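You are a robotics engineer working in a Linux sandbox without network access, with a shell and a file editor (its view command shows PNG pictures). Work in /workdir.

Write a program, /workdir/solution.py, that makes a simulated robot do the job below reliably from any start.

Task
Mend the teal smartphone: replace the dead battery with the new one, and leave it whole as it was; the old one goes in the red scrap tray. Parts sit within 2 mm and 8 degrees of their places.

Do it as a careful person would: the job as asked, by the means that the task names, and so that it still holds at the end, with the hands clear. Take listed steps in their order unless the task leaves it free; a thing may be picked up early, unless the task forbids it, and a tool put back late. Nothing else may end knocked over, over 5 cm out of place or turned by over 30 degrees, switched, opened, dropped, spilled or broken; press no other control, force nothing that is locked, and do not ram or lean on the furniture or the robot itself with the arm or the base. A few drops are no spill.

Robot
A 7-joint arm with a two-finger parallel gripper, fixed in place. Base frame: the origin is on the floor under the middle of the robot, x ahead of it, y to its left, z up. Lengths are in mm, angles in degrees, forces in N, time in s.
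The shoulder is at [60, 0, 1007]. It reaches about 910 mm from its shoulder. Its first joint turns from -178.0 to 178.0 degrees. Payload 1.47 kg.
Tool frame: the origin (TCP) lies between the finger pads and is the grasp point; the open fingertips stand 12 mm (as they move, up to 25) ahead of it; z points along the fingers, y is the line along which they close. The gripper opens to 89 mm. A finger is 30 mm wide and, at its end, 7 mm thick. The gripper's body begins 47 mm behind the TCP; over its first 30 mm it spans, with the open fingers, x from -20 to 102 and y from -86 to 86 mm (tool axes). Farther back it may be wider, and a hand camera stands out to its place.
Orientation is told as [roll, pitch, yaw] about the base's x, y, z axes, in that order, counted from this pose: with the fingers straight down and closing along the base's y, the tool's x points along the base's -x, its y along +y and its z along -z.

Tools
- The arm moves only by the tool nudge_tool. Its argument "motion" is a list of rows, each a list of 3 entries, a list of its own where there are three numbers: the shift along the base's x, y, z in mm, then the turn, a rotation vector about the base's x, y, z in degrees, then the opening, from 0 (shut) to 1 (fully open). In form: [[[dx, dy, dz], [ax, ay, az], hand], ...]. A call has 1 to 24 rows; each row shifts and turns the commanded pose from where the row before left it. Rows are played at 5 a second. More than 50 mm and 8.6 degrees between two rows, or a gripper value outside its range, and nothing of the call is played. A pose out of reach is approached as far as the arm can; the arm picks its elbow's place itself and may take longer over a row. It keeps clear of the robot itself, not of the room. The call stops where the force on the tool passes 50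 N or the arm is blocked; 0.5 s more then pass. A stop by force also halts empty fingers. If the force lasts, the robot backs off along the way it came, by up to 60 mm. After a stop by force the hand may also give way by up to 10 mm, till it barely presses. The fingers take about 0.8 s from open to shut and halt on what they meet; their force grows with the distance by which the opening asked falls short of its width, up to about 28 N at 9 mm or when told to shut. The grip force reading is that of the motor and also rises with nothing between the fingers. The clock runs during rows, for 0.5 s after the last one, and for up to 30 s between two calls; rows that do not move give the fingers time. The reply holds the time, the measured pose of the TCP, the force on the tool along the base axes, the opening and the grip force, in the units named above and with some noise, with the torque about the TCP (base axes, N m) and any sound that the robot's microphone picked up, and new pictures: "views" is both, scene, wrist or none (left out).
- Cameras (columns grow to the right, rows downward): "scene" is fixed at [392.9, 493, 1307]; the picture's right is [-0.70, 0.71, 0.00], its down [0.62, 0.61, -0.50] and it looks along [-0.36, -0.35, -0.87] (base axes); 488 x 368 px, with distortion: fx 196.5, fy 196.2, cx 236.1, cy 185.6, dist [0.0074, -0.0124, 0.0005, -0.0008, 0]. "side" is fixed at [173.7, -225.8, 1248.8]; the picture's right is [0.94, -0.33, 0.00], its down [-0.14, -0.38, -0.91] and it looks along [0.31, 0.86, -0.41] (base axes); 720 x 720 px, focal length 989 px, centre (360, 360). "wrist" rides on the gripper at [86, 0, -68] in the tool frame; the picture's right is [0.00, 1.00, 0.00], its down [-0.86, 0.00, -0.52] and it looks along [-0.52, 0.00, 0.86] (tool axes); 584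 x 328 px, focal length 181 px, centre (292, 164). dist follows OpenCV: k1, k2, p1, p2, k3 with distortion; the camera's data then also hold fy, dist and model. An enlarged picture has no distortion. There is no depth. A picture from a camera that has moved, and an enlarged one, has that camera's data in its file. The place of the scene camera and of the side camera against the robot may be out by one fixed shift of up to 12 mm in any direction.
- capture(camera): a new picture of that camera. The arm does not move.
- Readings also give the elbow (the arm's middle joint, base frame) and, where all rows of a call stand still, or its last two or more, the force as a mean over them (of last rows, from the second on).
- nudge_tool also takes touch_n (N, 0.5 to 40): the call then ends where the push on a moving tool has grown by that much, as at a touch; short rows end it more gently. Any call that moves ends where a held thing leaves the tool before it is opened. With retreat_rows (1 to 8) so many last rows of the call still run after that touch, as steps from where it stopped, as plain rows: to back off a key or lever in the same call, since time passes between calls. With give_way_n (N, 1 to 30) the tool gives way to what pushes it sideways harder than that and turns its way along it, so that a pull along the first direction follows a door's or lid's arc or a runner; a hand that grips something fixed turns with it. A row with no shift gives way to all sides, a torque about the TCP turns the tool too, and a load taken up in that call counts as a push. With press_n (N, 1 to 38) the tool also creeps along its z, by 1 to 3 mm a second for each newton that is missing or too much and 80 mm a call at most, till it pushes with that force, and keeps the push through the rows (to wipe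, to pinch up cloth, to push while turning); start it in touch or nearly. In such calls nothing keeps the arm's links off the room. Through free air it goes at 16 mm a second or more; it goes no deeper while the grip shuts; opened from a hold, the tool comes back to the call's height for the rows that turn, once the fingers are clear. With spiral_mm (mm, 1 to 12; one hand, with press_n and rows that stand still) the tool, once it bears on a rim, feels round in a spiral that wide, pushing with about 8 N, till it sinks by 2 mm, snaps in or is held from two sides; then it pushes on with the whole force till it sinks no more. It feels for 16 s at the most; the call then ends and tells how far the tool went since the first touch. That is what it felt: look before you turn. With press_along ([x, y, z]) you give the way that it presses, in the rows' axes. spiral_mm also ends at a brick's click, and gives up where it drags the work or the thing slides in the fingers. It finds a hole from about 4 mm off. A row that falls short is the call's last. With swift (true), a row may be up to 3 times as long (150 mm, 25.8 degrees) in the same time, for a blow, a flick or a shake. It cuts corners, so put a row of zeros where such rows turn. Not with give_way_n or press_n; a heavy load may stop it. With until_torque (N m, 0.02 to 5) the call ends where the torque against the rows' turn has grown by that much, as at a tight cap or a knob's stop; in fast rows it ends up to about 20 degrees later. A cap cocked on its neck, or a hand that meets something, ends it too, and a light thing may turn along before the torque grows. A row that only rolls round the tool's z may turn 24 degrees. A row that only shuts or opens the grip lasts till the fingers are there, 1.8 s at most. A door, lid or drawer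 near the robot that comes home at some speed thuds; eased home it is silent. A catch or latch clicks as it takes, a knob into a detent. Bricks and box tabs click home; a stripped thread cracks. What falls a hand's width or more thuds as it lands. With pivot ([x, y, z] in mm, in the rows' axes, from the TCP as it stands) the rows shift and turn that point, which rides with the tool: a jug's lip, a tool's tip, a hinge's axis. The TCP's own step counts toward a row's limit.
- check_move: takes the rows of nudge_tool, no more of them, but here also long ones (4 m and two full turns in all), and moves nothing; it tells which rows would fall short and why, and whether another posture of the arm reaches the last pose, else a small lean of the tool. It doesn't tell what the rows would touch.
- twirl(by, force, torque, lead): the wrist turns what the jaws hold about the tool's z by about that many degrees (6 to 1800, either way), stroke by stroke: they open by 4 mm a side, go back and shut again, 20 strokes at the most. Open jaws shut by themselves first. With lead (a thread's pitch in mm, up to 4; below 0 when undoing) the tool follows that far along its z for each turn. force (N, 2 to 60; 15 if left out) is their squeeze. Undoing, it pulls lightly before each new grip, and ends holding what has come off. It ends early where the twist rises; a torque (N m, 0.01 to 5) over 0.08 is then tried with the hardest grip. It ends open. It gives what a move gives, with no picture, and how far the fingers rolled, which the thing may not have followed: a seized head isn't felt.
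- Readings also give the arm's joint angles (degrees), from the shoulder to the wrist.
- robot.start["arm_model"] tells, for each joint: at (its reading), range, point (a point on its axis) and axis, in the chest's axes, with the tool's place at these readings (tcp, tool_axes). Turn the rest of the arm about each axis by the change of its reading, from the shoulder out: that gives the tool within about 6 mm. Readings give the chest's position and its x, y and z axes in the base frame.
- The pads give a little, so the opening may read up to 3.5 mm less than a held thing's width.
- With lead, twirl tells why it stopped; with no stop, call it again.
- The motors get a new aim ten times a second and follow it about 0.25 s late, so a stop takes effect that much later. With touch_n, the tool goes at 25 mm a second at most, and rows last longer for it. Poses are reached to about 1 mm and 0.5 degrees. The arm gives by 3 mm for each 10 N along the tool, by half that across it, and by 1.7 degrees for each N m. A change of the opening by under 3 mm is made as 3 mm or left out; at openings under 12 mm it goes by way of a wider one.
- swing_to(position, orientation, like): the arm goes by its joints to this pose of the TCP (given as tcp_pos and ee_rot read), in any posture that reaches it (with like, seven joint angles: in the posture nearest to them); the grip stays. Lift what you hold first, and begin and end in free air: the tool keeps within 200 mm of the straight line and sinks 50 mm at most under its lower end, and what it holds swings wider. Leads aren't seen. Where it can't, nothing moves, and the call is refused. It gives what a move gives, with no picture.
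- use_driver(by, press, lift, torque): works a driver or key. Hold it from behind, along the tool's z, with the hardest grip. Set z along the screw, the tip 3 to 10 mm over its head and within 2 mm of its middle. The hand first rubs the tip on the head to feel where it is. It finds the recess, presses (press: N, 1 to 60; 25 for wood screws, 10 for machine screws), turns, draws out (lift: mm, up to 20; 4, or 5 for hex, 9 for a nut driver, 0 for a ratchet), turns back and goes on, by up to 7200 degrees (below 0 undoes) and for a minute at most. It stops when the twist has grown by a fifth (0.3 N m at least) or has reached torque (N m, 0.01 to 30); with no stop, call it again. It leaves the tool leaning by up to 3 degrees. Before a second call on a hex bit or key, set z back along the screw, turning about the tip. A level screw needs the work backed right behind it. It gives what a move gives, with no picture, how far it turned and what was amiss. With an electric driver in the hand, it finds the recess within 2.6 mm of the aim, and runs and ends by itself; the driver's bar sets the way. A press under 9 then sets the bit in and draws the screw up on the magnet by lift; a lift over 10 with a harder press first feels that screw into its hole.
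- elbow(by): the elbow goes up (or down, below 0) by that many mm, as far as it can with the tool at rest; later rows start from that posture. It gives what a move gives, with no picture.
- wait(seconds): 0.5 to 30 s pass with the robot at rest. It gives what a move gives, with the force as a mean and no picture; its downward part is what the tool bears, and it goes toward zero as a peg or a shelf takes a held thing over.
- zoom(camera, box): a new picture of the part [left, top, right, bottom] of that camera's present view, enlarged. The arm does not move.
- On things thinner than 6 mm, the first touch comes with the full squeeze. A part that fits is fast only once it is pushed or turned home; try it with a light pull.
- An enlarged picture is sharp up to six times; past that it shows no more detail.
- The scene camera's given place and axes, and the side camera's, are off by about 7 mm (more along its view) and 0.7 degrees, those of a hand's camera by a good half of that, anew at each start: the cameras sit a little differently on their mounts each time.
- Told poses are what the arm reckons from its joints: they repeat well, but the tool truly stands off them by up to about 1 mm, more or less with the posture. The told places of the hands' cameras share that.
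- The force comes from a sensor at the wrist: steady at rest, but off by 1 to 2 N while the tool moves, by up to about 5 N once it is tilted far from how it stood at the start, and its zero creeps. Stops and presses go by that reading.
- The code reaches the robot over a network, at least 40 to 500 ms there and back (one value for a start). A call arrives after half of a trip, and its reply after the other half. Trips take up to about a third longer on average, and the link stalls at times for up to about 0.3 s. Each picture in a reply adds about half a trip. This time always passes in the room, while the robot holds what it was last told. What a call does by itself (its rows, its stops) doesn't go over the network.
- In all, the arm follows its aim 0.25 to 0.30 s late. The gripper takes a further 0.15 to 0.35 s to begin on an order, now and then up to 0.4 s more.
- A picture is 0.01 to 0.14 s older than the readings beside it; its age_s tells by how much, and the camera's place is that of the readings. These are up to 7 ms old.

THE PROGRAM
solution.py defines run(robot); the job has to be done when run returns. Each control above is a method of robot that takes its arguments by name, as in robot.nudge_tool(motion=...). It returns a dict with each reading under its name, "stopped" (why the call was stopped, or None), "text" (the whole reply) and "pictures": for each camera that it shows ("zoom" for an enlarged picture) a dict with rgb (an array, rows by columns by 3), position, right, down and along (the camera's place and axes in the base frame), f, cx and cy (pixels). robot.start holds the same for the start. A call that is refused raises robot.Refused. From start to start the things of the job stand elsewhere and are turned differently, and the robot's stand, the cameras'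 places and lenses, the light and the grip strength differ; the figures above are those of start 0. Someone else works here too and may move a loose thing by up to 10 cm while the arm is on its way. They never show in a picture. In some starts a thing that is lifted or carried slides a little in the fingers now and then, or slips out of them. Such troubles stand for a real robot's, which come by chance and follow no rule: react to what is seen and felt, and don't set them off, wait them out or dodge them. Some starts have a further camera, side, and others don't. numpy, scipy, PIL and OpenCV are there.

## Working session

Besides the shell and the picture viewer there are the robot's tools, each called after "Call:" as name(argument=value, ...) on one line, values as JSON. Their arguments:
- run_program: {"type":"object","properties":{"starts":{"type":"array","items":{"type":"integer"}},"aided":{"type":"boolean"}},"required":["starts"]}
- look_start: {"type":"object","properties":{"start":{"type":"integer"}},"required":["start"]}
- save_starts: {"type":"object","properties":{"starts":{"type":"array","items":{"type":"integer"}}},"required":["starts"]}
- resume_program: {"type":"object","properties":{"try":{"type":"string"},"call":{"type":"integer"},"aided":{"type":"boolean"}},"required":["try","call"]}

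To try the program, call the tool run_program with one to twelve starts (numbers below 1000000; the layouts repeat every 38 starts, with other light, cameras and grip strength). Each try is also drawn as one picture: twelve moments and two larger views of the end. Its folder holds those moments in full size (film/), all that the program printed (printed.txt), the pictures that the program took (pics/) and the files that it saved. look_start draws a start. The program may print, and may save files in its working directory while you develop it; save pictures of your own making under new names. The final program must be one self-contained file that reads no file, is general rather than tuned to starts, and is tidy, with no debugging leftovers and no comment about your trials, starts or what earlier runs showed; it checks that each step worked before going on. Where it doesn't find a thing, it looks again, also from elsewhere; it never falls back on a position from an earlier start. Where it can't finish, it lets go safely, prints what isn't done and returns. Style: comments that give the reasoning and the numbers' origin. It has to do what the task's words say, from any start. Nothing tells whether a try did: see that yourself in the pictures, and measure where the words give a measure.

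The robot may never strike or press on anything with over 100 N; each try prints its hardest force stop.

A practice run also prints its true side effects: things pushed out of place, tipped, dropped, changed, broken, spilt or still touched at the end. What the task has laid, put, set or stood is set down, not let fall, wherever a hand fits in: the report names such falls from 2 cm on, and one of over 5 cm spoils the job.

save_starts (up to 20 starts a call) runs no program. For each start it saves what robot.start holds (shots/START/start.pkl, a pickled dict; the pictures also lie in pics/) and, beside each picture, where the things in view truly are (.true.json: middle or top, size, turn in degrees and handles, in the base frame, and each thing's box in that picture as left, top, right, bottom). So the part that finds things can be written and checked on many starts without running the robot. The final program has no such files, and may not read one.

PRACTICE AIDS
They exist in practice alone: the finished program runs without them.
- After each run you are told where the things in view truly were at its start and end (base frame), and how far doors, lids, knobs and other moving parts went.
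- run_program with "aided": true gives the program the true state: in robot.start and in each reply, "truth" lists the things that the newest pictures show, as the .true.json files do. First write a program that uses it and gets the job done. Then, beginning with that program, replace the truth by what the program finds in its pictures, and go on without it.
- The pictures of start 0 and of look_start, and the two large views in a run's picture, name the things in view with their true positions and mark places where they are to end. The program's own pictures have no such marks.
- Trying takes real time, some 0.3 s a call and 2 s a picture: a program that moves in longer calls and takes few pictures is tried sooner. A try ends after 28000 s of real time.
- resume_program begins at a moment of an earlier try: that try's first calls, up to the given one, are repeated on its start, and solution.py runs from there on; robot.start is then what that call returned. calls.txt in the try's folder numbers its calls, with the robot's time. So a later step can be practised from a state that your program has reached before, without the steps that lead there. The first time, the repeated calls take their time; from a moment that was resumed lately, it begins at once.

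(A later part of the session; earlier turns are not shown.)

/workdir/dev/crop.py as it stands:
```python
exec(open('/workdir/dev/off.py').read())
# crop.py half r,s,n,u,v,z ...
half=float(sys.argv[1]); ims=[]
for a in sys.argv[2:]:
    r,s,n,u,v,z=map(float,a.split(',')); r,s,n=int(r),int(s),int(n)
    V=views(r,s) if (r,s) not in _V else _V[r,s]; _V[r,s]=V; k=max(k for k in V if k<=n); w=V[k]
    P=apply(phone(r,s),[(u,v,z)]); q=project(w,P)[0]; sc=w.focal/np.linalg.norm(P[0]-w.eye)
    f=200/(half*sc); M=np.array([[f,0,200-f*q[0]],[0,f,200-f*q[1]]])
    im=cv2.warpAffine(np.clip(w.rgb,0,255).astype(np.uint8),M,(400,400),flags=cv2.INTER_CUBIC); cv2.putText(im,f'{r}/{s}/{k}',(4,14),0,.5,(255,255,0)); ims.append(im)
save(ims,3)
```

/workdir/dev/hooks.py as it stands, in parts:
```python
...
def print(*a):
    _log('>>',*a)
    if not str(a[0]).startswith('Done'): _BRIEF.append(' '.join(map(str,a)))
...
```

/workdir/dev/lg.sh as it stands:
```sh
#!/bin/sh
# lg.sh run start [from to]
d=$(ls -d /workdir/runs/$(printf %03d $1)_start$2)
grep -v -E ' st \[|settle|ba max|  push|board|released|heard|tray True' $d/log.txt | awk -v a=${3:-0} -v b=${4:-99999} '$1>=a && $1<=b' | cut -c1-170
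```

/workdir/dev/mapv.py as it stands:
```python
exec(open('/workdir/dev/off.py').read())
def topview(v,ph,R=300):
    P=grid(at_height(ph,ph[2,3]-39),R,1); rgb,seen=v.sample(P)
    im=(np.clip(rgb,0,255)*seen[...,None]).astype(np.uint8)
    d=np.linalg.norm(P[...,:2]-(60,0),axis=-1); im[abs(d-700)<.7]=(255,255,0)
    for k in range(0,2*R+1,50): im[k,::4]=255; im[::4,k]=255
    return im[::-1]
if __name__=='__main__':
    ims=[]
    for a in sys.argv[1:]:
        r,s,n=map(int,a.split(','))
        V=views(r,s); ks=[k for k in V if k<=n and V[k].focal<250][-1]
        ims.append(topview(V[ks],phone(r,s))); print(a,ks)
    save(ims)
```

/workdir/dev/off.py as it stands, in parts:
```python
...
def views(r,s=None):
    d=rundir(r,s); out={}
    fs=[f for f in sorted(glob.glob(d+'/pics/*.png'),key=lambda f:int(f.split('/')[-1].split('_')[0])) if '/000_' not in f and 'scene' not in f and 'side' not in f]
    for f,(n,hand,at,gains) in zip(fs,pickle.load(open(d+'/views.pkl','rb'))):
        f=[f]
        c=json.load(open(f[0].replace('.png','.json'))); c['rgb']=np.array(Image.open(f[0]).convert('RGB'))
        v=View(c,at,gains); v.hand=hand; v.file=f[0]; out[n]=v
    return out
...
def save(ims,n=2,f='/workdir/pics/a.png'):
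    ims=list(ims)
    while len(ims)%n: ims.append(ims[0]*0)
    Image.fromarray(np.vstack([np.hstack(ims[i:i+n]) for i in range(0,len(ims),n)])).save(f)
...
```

View /workdir/runs/035_start49/film.png

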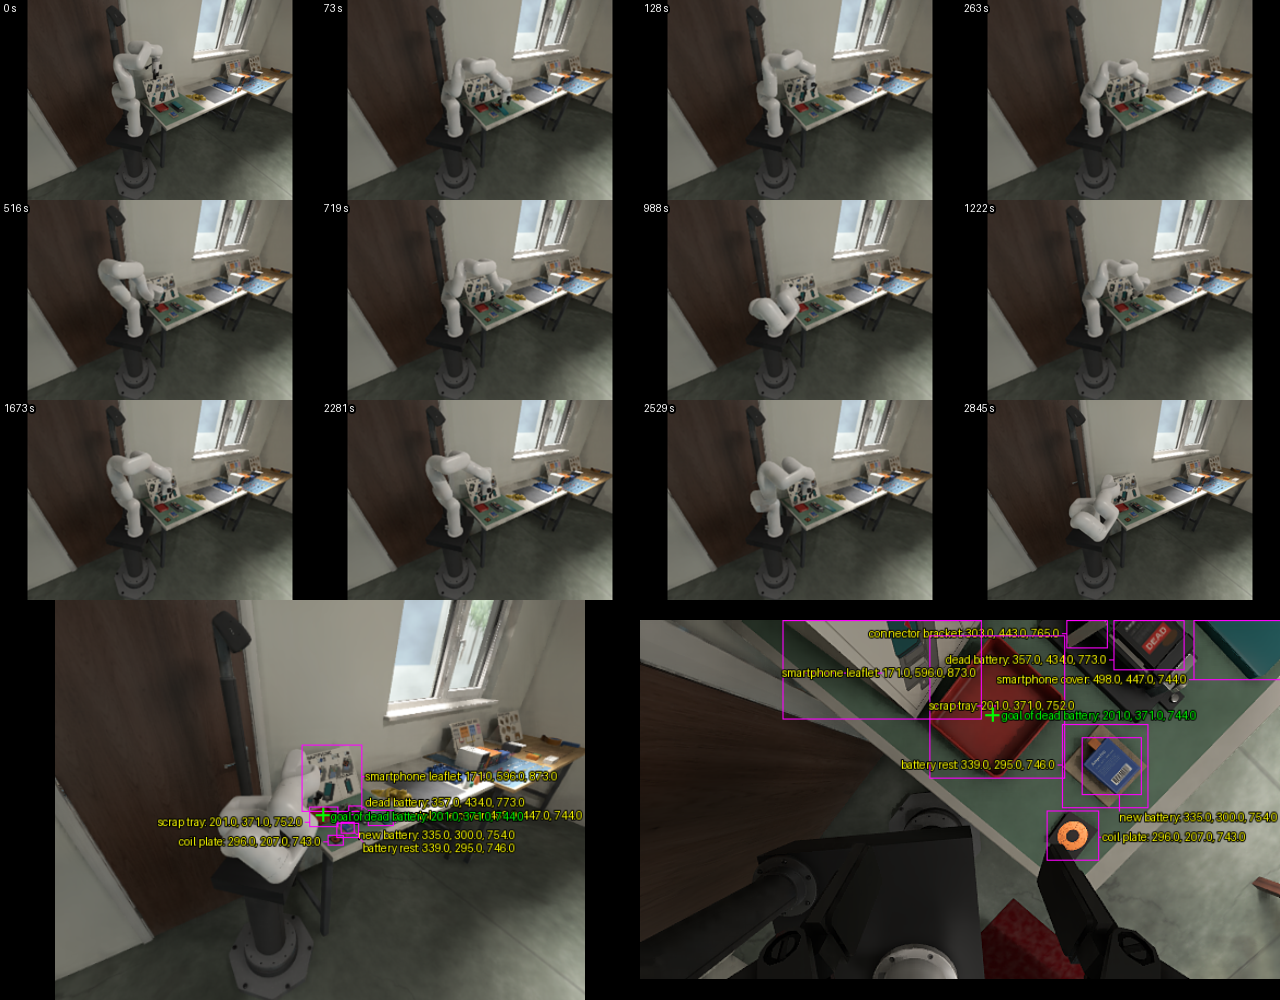

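```bash
cd /workdir && cat dev/off.py; ls runs/035_start49/pics | grep png | awk -F_ '$1>=160 && $1<=215' | tr '\n' ' '; sed -n 168,190p runs/035_start49/joints.txt | cut -c1-150
```

```text
import sys,time,json,pickle,glob
from PIL import Image
for f in ('10_geom','20_parts','30_vision','40_arm','45_holds','50_job'): exec(open(f'/workdir/src/{f}.py').read())
np.set_printoptions(precision=2, suppress=True, linewidth=200)
def rundir(r,s=None): return sorted(glob.glob(f'/workdir/runs/{r:03d}_start{"*" if s is None else s}'))[0]
def views(r,s=None):
    d=rundir(r,s); out={}
    fs=[f for f in sorted(glob.glob(d+'/pics/*.png'),key=lambda f:int(f.split('/')[-1].split('_')[0])) if '/000_' not in f and 'scene' not in f and 'side' not in f]
    for f,(n,hand,at,gains) in zip(fs,pickle.load(open(d+'/views.pkl','rb'))):
        f=[f]
        c=json.load(open(f[0].replace('.png','.json'))); c['rgb']=np.array(Image.open(f[0]).convert('RGB'))
        v=View(c,at,gains); v.hand=hand; v.file=f[0]; out[n]=v
    return out
def phone(r,s=None):
    l=[l for l in open(rundir(r,s)+'/log.txt') if ' calib [' in l][-1]
    x=[float(a) for a in l.split('[')[1].split(']')[0].split()]
    return level(x[:3],x[5])
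def project(v,P):
    p=apply(inv(v.pose),P); return p[:,:2]/p[:,2:]*v.focal+v.centre
def draw(v,edges,T,scale=1,reach=1.5,gain=1):
    im=cv2.resize(np.clip(v.rgb*gain,0,255).astype(np.uint8),None,fx=scale,fy=scale)
    p,m,al,_=silhouette(edges,T,v.eye); px=np.linalg.norm(p-v.eye,axis=1).mean()/v.focal
    off,st=match(v,p,m,al,edges[:,7:],reach,px)
    for q,q2,o,s in zip(project(v,p)*scale,project(v,p+off[:,None]*m)*scale,off,st):
        ok=s>7 and abs(o)<max(.3,px)
        cv2.circle(im,(int(q[0]),int(q[1])),1,(0,255,0) if ok else (255,0,255),-1)
        if not ok and s>7: cv2.circle(im,(int(q2[0]),int(q2[1])),1,(255,255,0),-1)
    return im,off,st
def save(ims,n=2,f='/workdir/pics/a.png'):
    ims=list(ims)
    while len(ims)%n: ims.append(ims[0]*0)
    Image.fromarray(np.vstack([np.hstack(ims[i:i+n]) for i in range(0,len(ims),n)])).save(f)
def sides(v,T,e,reach):
    p,m,al,_=silhouette(e,T,v.eye); px=np.linalg.norm(p-v.eye,axis=1).mean()/v.focal
    off,st=match(v,p,m,al,e[:,7:],reach,px); out=(e[:,3:5]@T[:3,:2].T); off=off/(m*out).sum(1)
    r=[]
    for n in ((-1,0),(1,0),(0,1),(0,-1)):
        k=(e[:,3]==n[0])&(e[:,4]==n[1])
        if k.any(): r.append(f'{np.median((e[k,:2]@np.abs(n))+off[k]*sum(n)):6.2f}({np.median(st[k]):3.0f})')
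    return ' '.join(r)
def events(kind,part,runs):
    """(run, start, call, numbers) of the log lines of that kind."""
    for r in runs:
        for d in sorted(glob.glob(f'/workdir/runs/{r:03d}_start*')):
            s=int(d.split('start')[-1])
            for l in open(d+'/log.txt'):
                if f' {kind} {part} [' in l:
                    yield r,s,int(l.split('#')[1].split()[0]),np.array(l.split('[')[1].split(']')[0].split(),float)
_V={}
def view(r,s,n):
    if (r,s) not in _V: _V.clear(); _V[r,s]=views(r,s)
    return _V[r,s][n]
180_wrist.png 183_wrist.png 186_wrist.png 188_zoom.png 190_zoom.png 193_zoom.png 194_wrist.png 222 nudge_tool [186.5, 221.0, 829.5] [0.1, 0.3, -44.9] [49.7, -31.0, 12.5, 169.8, 10.2, 40.9, -82.3] [-18.0, -74.2, 1285.0]
223 nudge_tool [155.2, 250.7, 829.0] [-0.4, 30.0, 44.7] [69.0, -1.4, -6.5, 143.1, 8.9, 67.4, -167.9] [81.9, 40.1, 1301.0]
225 nudge_tool [154.9, 250.6, 828.8] [0.2, -0.1, 45.0] [68.9, -26.7, 0.4, 167.6, 0.4, 39.0, -156.2] [28.9, -79.1, 1292.1]
226 nudge_tool [140.9, 255.4, 828.9] [-0.4, 30.1, -46.6] [62.6, -29.1, -8.0, 172.7, 43.9, 38.5, -113.7] [21.9, -89.0, 1288.0]
228 nudge_tool [140.6, 255.4, 828.9] [0.2, -0.1, -46.2] [52.8, -28.5, 23.2, 167.2, 16.6, 40.4, -73.1] [-14.9, -65.1, 1288.0]
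229 nudge_tool [234.8, 249.8, 828.9] [-0.1, 30.0, -42.2] [52.7, -12.7, -14.7, 157.7, 37.6, 46.6, -128.5] [62.1, -19.9, 1303.8]
231 nudge_tool [234.9, 250.5, 829.6] [-0.1, 0.0, -42.0] [47.1, -17.9, 8.7, 160.5, 4.4, 37.5, -86.2] [26.1, -24.8, 1301.6]
232 nudge_tool [196.0, 222.4, 828.6] [0.2, 30.2, -44.8] [54.2, -25.1, -17.1, 168.5, 33.8, 44.3, -122.6] [25.9, -72.9, 1293.9]
234 nudge_tool [196.1, 222.2, 828.4] [0.2, -0.1, -45.0] [47.3, -29.2, 13.6, 168.8, 10.1, 40.0, -83.6] [-16.0, -64.1, 1288.1]
235 nudge_tool [160.7, 247.9, 828.9] [-0.2, 30.1, 45.1] [66.1, -1.3, -4.6, 143.1, 8.5, 67.5, -168.9] [82.0, 40.1, 1300.9]
237 nudge_tool [160.8, 248.1, 828.5] [0.2, -0.2, 45.2] [66.3, -26.8, 1.9, 167.8, 1.4, 38.8, -158.3] [23.9, -77.1, 1291.9]
238 nudge_tool [128.5, 254.6, 828.6] [-0.2, 30.1, -32.7] [61.6, -24.9, -6.4, 168.8, 40.7, 44.9, -123.2] [29.1, -70.0, 1295.0]
240 nudge_tool [128.3, 255.6, 828.5] [-0.1, -0.1, -32.7] [55.7, -29.0, 22.8, 167.6, 16.6, 40.9, -84.2] [-13.0, -70.9, 1287.0]
241 nudge_tool [226.7, 221.6, 829.0] [-0.1, 30.0, -42.0] [50.0, -17.8, -16.3, 161.9, 33.6, 47.8, -128.9] [45.0, -41.0, 1300.9]
243 nudge_tool [225.8, 221.9, 829.2] [0.4, -0.1, -42.0] [44.0, -25.0, 10.8, 166.1, 7.0, 38.4, -89.7] [-2.1, -47.0, 1294.0]
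244 nudge_tool [183.9, 230.5, 829.2] [-0.2, 30.1, -44.8] [55.0, -25.8, -14.1, 169.2, 36.0, 43.8, -121.0] [24.1, -73.9, 1293.1]
246 nudge_tool [183.4, 230.8, 829.5] [0.4, 0.0, -44.9] [48.1, -29.6, 16.5, 168.6, 12.3, 40.2, -81.9] [-19.0, -65.0, 1287.0]
247 nudge_tool [148.8, 258.0, 829.0] [-0.4, 30.0, 45.2] [66.2, -0.7, -2.2, 142.4, 9.6, 67.4, -167.3] [81.9, 43.9, 1301.0]
249 nudge_tool [148.5, 257.3, 828.8] [0.4, 0.2, 45.4] [67.2, -25.6, 4.2, 166.7, 3.5, 38.8, -157.2] [26.0, -72.1, 1294.1]
250 nudge_tool [158.4, 240.4, 829.2] [0.0, 18.8, -125.8] [108.9, -63.2, -58.1, 178.4, -76.0, 54.0, 62.8] [183.0, -221.0, 1164.1]
251 nudge_tool [163.9, 230.9, 828.8] [-0.3, 29.9, 134.4] [126.6, -17.2, -43.3, 155.4, -37.5, 65.1, 156.9] [119.0, -19.0, 1297.8]
253 nudge_tool [163.8, 230.5, 829.2] [0.0, -0.1, 134.8] [111.2, -44.9, -53.5, 167.2, -44.9, 53.2, 143.5] [165.9, -156.8, 1237.1]
254 nudge_tool [272.3, 421.8, 918.6] [0.0, -0.1, -45.3] [168.0, -60.5, -81.0, 116.1, -59.8, 84.8, -29.6] [315.9, -0.8, 1158.0]
```

```bash
cd /workdir && cat > /tmp/a.py <<'E'
exec(open('/workdir/dev/off.py').read())
V=views(35,49); ks=[k for k in V if 159<=k<=214]; print([(k,round(V[k].focal)) for k in ks])
ims=[]
for k in ks[:12]:
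    im=np.clip(V[k].rgb,0,255).astype(np.uint8).copy(); cv2.putText(im,str(k),(4,14),0,.5,(255,255,0)); ims.append(im)
save(ims,3)
E
python3 /tmp/a.py; awk '$1>=168 && $1<=190' runs/035_start49/joints.txt | cut -c1-110; grep -E '#(17[0-9]|18[0-9]) ' runs/035_start49/log.txt | cut -c1-160
```

```text
[(159, 554), (161, 714), (162, 181), (192, 181), (194, 181), (196, 181), (198, 429), (200, 629), (202, 788), (203, 181), (205, 181), (207, 181), (209, 181), (211, 1078), (214, 482)]
168 nudge_tool [403.9, 508.7, 773.5] [0.1, -4.7, 79.9] [88.5, 47.9, -41.2, 94.2, 42.4, 49.7, 130.1] [101.1, 24
169 nudge_tool [403.9, 508.8, 773.6] [0.1, -4.7, 79.4] [88.6, 47.9, -41.3, 94.2, 42.5, 49.7, 130.6] [101.1, 24
170 nudge_tool [403.3, 508.9, 765.4] [0.6, -4.5, 79.9] [87.8, 48.7, -40.4, 93.7, 42.9, 49.6, 129.8] [103.0, 24
171 nudge_tool [403.4, 508.7, 765.5] [0.1, -4.7, 79.4] [88.3, 48.6, -40.7, 94.2, 43.0, 48.9, 130.3] [102.0, 24
172 nudge_tool [403.7, 508.7, 765.5] [0.1, -4.7, 79.4] [88.2, 48.6, -40.7, 94.2, 43.0, 48.9, 130.3] [102.0, 24
173 nudge_tool [403.3, 508.8, 774.7] [0.1, -4.7, 79.4] [88.6, 47.7, -41.2, 94.3, 42.3, 49.7, 130.7] [101.0, 24
174 nudge_tool [403.6, 508.7, 811.2] [0.1, -4.7, 79.4] [89.8, 44.2, -43.3, 94.0, 39.3, 53.1, 132.6] [97.1, 230
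175 nudge_tool [433.8, 584.3, 810.3] [0.1, -15.1, 89.7] [79.8, 51.7, -35.6, 78.7, 47.3, 51.2, 119.9] [135.0, 2
176 nudge_tool [432.6, 583.5, 790.4] [0.1, -15.1, 89.7] [79.3, 53.2, -34.4, 79.1, 48.1, 49.2, 119.1] [137.1, 2
177 nudge_tool [433.2, 583.8, 789.7] [0.0, -15.0, 89.5] [79.3, 53.4, -34.4, 78.9, 48.0, 49.2, 119.4] [136.9, 2
178 nudge_tool [433.3, 583.7, 811.3] [0.0, -15.0, 89.5] [79.7, 51.4, -35.3, 78.9, 46.6, 50.9, 120.5] [135.2, 2
179 nudge_tool [432.8, 583.9, 811.7] [-0.1, 0.0, 89.5] [76.5, 62.1, -38.5, 56.5, 35.4, 71.3, 133.8] [157.2, 26
180 nudge_tool [327.6, 389.3, 811.8] [-0.1, 0.2, -81.3] [67.6, 14.4, -12.2, 127.4, 5.2, 38.5, -47.0] [117.0, 1
181 nudge_tool [265.8, 276.2, 811.5] [-0.1, 0.0, 29.4] [59.2, -6.8, -6.0, 153.9, -1.4, 32.9, -155.0] [73.8, 12
182 nudge_tool [264.8, 274.2, 811.1] [-0.2, -14.9, 29.3] [56.3, -12.2, -4.2, 164.6, -26.5, 15.4, -132.4] [57.2
183 nudge_tool [265.2, 274.1, 785.8] [-0.3, -14.8, 29.3] [51.2, -5.4, -1.4, 163.9, -35.9, 9.5, -124.7] [76.0, 
184 nudge_tool [265.3, 274.3, 782.5] [-0.4, -15.3, 29.8] [49.6, -4.5, -0.7, 163.7, -40.2, 8.4, -121.6] [79.1, 
185 nudge_tool [265.6, 274.5, 782.0] [-0.2, -15.2, 29.8] [49.6, -4.3, -0.8, 163.7, -39.9, 8.1, -122.0] [79.8, 
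186 nudge_tool [265.3, 274.1, 811.2] [-0.2, -15.2, 29.8] [55.3, -12.2, -3.4, 164.8, -26.7, 14.8, -132.7] [56.1
187 nudge_tool [266.1, 274.7, 811.9] [0.3, -0.1, 29.5] [65.4, -7.3, -12.7, 154.3, -2.5, 32.6, -154.6] [76.2, 7
188 nudge_tool [320.0, 182.0, 810.7] [0.0, 0.3, -45.7] [47.1, -12.0, -13.1, 159.1, -4.5, 32.7, -96.2] [61.0, -
189 nudge_tool [320.0, 182.0, 828.9] [0.1, 0.2, -45.5] [46.7, -15.5, -12.6, 158.3, -5.2, 36.9, -95.7] [48.2, -
190 nudge_tool [319.9, 182.1, 828.8] [0.0, 0.2, -45.5] [46.8, -15.5, -12.6, 158.3, -5.2, 37.0, -95.7] [48.9, -
   284 #171   settle [ 0.29  0.03 -0.03 -0.07  0.2  -0.21] F [ 0.4 -0.2 -0.5]
   287 #173 picked coil plate [-0.06 -0.06  0.06  0.14  0.07  0.25] 50.0
   287 #173 spot for coil plate [140.  28. -33.   0.   0.  45.]
   294 #177 >> Setback (take out the coil plate): the place is not free
   294 #177 spot for coil plate [-204.  -48.  -33.    0.    0.  -15.]
   303 #180 heard pop
   313 #185 >> Setback (take out the coil plate): the place is not free
   313 #185 spot for coil plate [-204. -132.  -33.    0.    0.  -90.]
   319 #188 STOP stopped in row 11: the held thing left the tool; the commanded pose is now the measured one
   319 #188 >> Setback (take out the coil plate): it slipped out of the fingers
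```

```bash
cd /workdir && python3 dev/crop.py 45 35,49,205,-33,38,-14 35,49,207,-33,38,-14 35,49,209,-33,38,-14 35,49,214,-33,38,-14 35,49,216,-33,38,-14 35,49,259,-33,38,-14
```

```text
(no output)
```

View /workdir/pics/a.png

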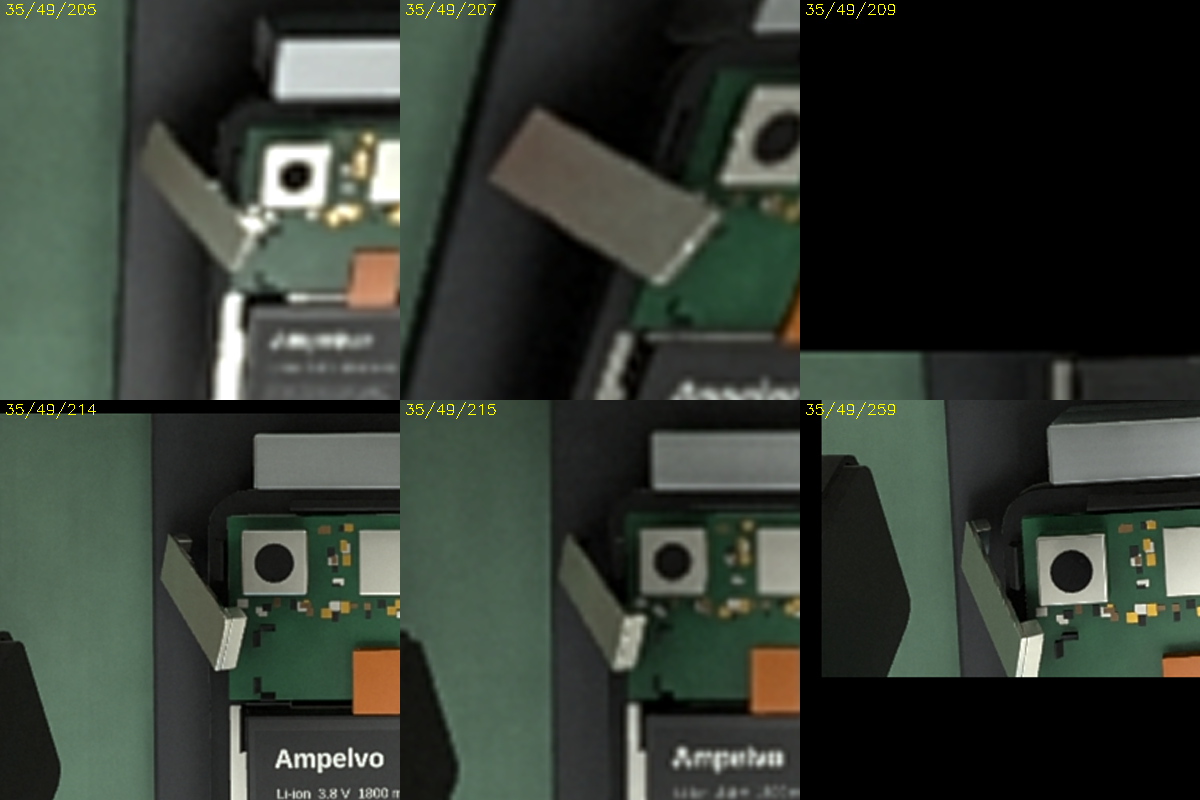

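```bash
cd /workdir && sh dev/lg.sh 35 48 | awk '/DROP coil plate in/{f=1} f' | cut -c1-150 | head -42; echo; sh dev/lg.sh 35 47 | awk '/DROP coil plate out/{f=1} f' | cut -c1-150 | head -16; echo;  sh dev/lg.sh 35 45 | awk '/DROP new battery/{f=1} f' | cut -c1-150 | head -22
```

```text
   541 #361 DROP coil plate in [-71. -20.  11.   0.   0. -24.]
   545 #363 >> Setback (refit the coil plate): it slipped out of the fingers
   565 #375 sight coil plate [-73.3 -35.7 -25.2  28.5   1.1   2.9] q0.80 m0.74  n 187 T[-72, -34, -26] y3 t29
   574 #377 measure coil plate [-72.9 -35.7 -25.2  28.6   1.    3.1] q0.73 n 2 T[-72, -34, -26] y3 t29
   574 #378 HOLD coil plate turn 0 [ 17. -30.] cost 5.0 slope 1
   595 #394 picked coil plate [ 0.09 -0.59 -0.05  0.11  0.21  0.29] 48.0
   595 #394 spot for coil plate [-216.  -32.  -33.    0.    0.   15.]
   614 #406 measure coil plate [-216.   -30.8  -33.     0.1    0.    13.3] q0.88 n 2 T[-216, -31, -35] y13 t0
   630 #417 picked coil plate [ 0.23  0.07 -0.23 -0.12 -0.09  0.16] 48.0
   636 #422 grip coil plate [ 0.12 -0.39 -0.1  -0.08 -0.1  -0.03] (0.72, 0.72, 31, 0.2) 48.0
   664 #443 measure coil plate [  0.3 -12.6  -1.9   0.    0.   -0.5] q0.76 n 2 T[0, -12, -4] y0 t0
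   674 #450 touch -0.5 F [-0.36 -0.35  0.96]
   674 #450 >> Done: refit the coil plate
   687 #460 measure cover [ -32.  -144.2  -31.    -0.1    0.1  -90. ] q1.00 n 2 T[-32, -144, -34] y-90 t0
   687 #461 HOLD cover turn 0 [ 2. 30.] cost 4.5 slope 30
   702 #470 picked cover [-0.78 -0.27 -0.05 -0.1  -0.11 -0.02] 58.8
   702 #470 spot for cover [ -32. -144.  -31.   -0.   -0.  -90.]
   721 #482 measure cover [ -32.1 -145.   -31.    -0.1    0.   -89.9] q1.00 n 2 T[-32, -145, -34] y-90 t0
   721 #483 HOLD cover turn 0 [ 2. 30.] cost 4.5 slope 30
   739 #495 picked cover [-0.34 -0.11  0.34 -0.08  0.24  0.12] 58.8
   739 #495 spot for cover [ -32. -144.  -31.   -0.   -0.  -90.]
   757 #507 measure cover [ -32.1 -145.5  -31.    -0.1    0.1  -90.6] q1.00 n 2 T[-32, -145, -34] y-91 t0
   757 #508 HOLD cover turn 0 [ 2. 30.] cost 4.5 slope 30
   772 #516 picked cover [ 0.04 -0.26  0.36  0.1   0.07 -0.15] 58.8
   772 #516 spot for cover [ -32. -144.  -31.   -0.   -0.  -90.]
   790 #528 measure cover [ -32.  -144.2  -30.9   -0.1    0.1  -90.2] q0.99 n 2 T[-32, -144, -34] y-90 t0
   790 #529 HOLD cover turn 0 [ 2. 30.] cost 4.5 slope 30
   806 #539 picked cover [-0.27 -0.04 -0.22 -0.02 -0.11 -0.14] 58.8
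   806 #539 spot for cover [ -32. -144.  -31.   -0.   -0.  -90.]
   826 #552 measure cover [ -31.2 -145.1  -31.    -0.1    0.   -89.9] q0.96 n 2 T[-31, -144, -34] y-90 t0
   826 #552 >> Setback (refit the cover): it cannot be got into the usual hold
   838 #561 measure cover [ -31.4 -145.1  -31.    -0.1    0.   -90. ] q1.00 n 2 T[-31, -144, -34] y-90 t0
   838 #562 HOLD cover turn 0 [ 2. 30.] cost 4.5 slope 30
   854 #571 picked cover [-0.21 -0.01  0.06  0.    0.05  0.1 ] 58.8
   854 #571 spot for cover [-228.  -68.  -31.    0.    0.   -0.]
   879 #585 measure cover [-227.3  -67.9  -30.9   -0.1   -0.     0.1] q0.90 n 2 T[-227, -68, -34] y0 t0
   900 #602 picked cover [-0.18 -0.24 -0.34  0.07  0.08 -0.02] 58.8
   907 #608 grip cover [ 0.16 -0.39  0.01  0.14  0.05  0.  ] [0.96] 58.8
   940 #633 measure cover [ 0.1 -0.1  0.1 -0.1 -0.   0. ] q0.92 n 2 T[0, -1, -3] y0 t0
   950 #639 touch 0.1 F [ 0.03 -0.14  1.  ]
   950 #639 >> Done: refit the cover
   952 #640 >> Done: stand clear

   114 #80  DROP coil plate out [42. -3. 12.  0.  0. -0.]
   118 #82  >> Setback (take out the coil plate): it slipped out of the fingers
   138 #94  sight coil plate [ 40.7  -2.  -16.9   0.3  49.5   0. ] q0.80 m0.75  n 197 T[38, -2, -19] y0 t50
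   145 #96  measure coil plate [ 40.8  -1.7 -17.    0.6  49.5   0.6] q0.76 n 2 T[38, -2, -19] y0 t50
   145 #97  HOLD coil plate turn 270 [-6. 45.] cost 4.8 slope 5
   164 #107 picked coil plate [ 0.11 -0.27 -0.4   0.09  0.03  0.24] 50.0
   164 #107 spot for coil plate [108.  28. -33.   0.   0. -30.]
   193 #123 measure coil plate [106.2  22.1 -33.   -0.   -0.  -30.4] q0.35 n 2 T[107, 29, -28] y-30 t0
   202 #127 sight coil plate [107.6  28.2 -25.   -0.   -0.1 -30.3] q0.82 m0.82  n 266 T[107, 29, -28] y-30 t0
   211 #129 measure coil plate [107.9  28.  -25.1   0.1  -0.1 -30.2] q0.83 n 2 T[107, 29, -28] y-30 t0
   211 #129 >> Setback (take out the coil plate): it does not lie flat on the mat
   223 #138 measure coil plate [107.6  28.4 -25.1   0.1  -0.2 -30.3] q0.84 n 2 T[107, 29, -28] y-30 t0
   242 #152 picked coil plate [ 0.02 -0.14  0.25  0.08 -0.01 -0.22] 48.1
   242 #152 spot for coil plate [-104.  -48.  -33.    0.    0.  -30.]
   247 #155 grip coil plate [ 0.25 -0.53  0.01  0.01  0.03 -0.12] [0.97] 48.1
   261 #164 measure coil plate [-103.   -47.5  -33.1    0.1   -0.   -30. ] q0.81 n 2 T[-103, -47, -36] y-30 t0

   325 #216 DROP new battery in [-50. -31.  10.   0.   0.   0.]
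   329 #218 >> Setback (fit the new battery): it slipped out of the fingers
   350 #230 sight new battery [-59.7 -18.4 -26.7  -0.1   0.1  20.9] q0.87 m0.86  n 369 T[-62, -12, -28] y21 t0
   360 #232 measure new battery [-59.3 -18.7 -26.6  -0.2   0.   21.1] q0.87 n 2 T[-62, -12, -28] y21 t0
   360 #233 HOLD new battery turn 270 [ -4. -30.] cost 4.5 slope 30
   382 #247 STOP stopped in row 2: the held thing left the tool; the commanded pose is now the measured one
   383 #248 >> Setback (fit the new battery): the fingers did not close on it
   397 #259 measure new battery [-56.3 -16.9 -26.6  -0.2   0.   18.1] q0.46 n 2 T[-58, -12, -31] y18 t13
   409 #263 sight new battery [-56.1 -17.5 -28.1  -2.5 -12.9  17.6] q0.88 m0.83  n 354 T[-58, -12, -31] y18 t13
   420 #265 measure new battery [-56.2 -17.5 -28.1  -2.4 -12.9  17.6] q0.88 n 2 T[-58, -12, -31] y18 t13
   420 #266 HOLD new battery turn 270 [ -2. -15.] cost 4.5 slope 5
   437 #276 picked new battery [-0.44  0.07 -0.15 -0.05 -0.22 -0.06] 70.8
   437 #276 spot for new battery [  -8.  -144.   -34.4    0.     0.    45. ]
   461 #290 measure new battery [  -7.1 -144.4  -34.4    0.    -0.    45. ] q0.94 n 2 T[-12, -140, -37] y45 t0
   476 #301 picked new battery [-0.15  0.03 -0.23  0.04 -0.03 -0.21] 42.0
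   481 #306 grip new battery [-0.01 -0.07 -0.12  0.01 -0.07 -0.11] [0.89] 42.0
   507 #329 measure new battery [ -0.3 -12.6  -3.6  -0.   -0.    0. ] q0.95 n 2 T[0, -6, -6] y0 t0
   518 #336 touch -0.02 F [0.36 0.37 1.  ]
   518 #336 >> Done: fit the new battery
   531 #346 measure connector bracket [ 58.9  27.9 -34.5   0.    0.  -81.3] q1.00 n 2 T[58, 28, -37] y-81 t0
   550 #362 picked connector bracket [ 0.17 -0.08  0.44  0.2   0.17  0.2 ] 36.0
   551 #363 DROP connector bracket in [ 58.  27. -24.   0.   0. -81.]
```

```bash
cd /workdir && sh dev/lg.sh 35 47 | cut -c1-150 | sed -n 6,16p; sh dev/lg.sh 35 47 | grep -E 'cover' | cut -c1-150 | tail -8; python3 dev/mapv.py 35,47,72 35,47,86 35,47,88 35,47,97
```

```text
    31 #21  >> Done: calibrate the hand camera
    46 #32  measure cover [-0.   0.2 -0.1  0.1 -0.  -0. ] q0.94 n 2 T[-1, 0, -4] y0 t0
    60 #42  picked cover [ 0.39  0.38 -0.   -0.13 -0.11 -0.01] 58.9
    60 #42  spot for cover [112. -96. -31.   0.   0.  -0.]
    66 #46  grip cover [ 0.27 -0.22 -0.35 -0.22 -0.19  0.14] [0.97] 58.9
    82 #56  measure cover [111.9 -95.8 -31.1   0.   -0.   -0. ] q0.90 n 2 T[111, -96, -35] y0 t0
    82 #56  >> Done: take off the cover
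    93 #65  measure coil plate [  0.1 -12.3  -1.9   0.1   0.   -0.2] q0.65 n 2 T[0, -12, -5] y0 t0
   110 #77  picked coil plate [-0.29 -0.31 -0.46  0.06  0.32 -0.26] 48.1
   110 #77  spot for coil plate [108.  12. -33.   0.   0.  -0.]
   114 #80  DROP coil plate out [42. -3. 12.  0.  0. -0.]
   930 #552 measure cover [111.5 -95.8 -31.1   0.   -0.    0.3] q0.11 n 2 T[110, -21, -35] y0 t0
   949 #560 sight cover [110.6 -19.9 -30.9  -0.5  -0.6   0.5] q0.91 m0.86  n 511 T[110, -21, -35] y0 t0
   957 #562 measure cover [110.8 -20.  -31.   -0.   -0.    0.2] q0.90 n 2 T[110, -21, -35] y0 t0
   979 #578 picked cover [ 0.   -0.15 -0.16 -0.22 -0.12 -0.16] 59.2
   986 #584 grip cover [ 0.28 -0.52 -0.37 -0.17 -0.12  0.03] [0.98] 59.2
  1016 #607 grip cover [ 0.3  -0.39 -2.39  0.07 -0.22  0.18] [0.96] 58.9
  1057 #637 measure cover [ 0.3 -0.1  0.  -0.  -0.   0.1] q0.97 n 2 T[-1, 0, -4] y0 t0
  1067 #643 >> Done: refit the cover
35,47,72 63
35,47,86 86
35,47,88 88
35,47,97 97
```

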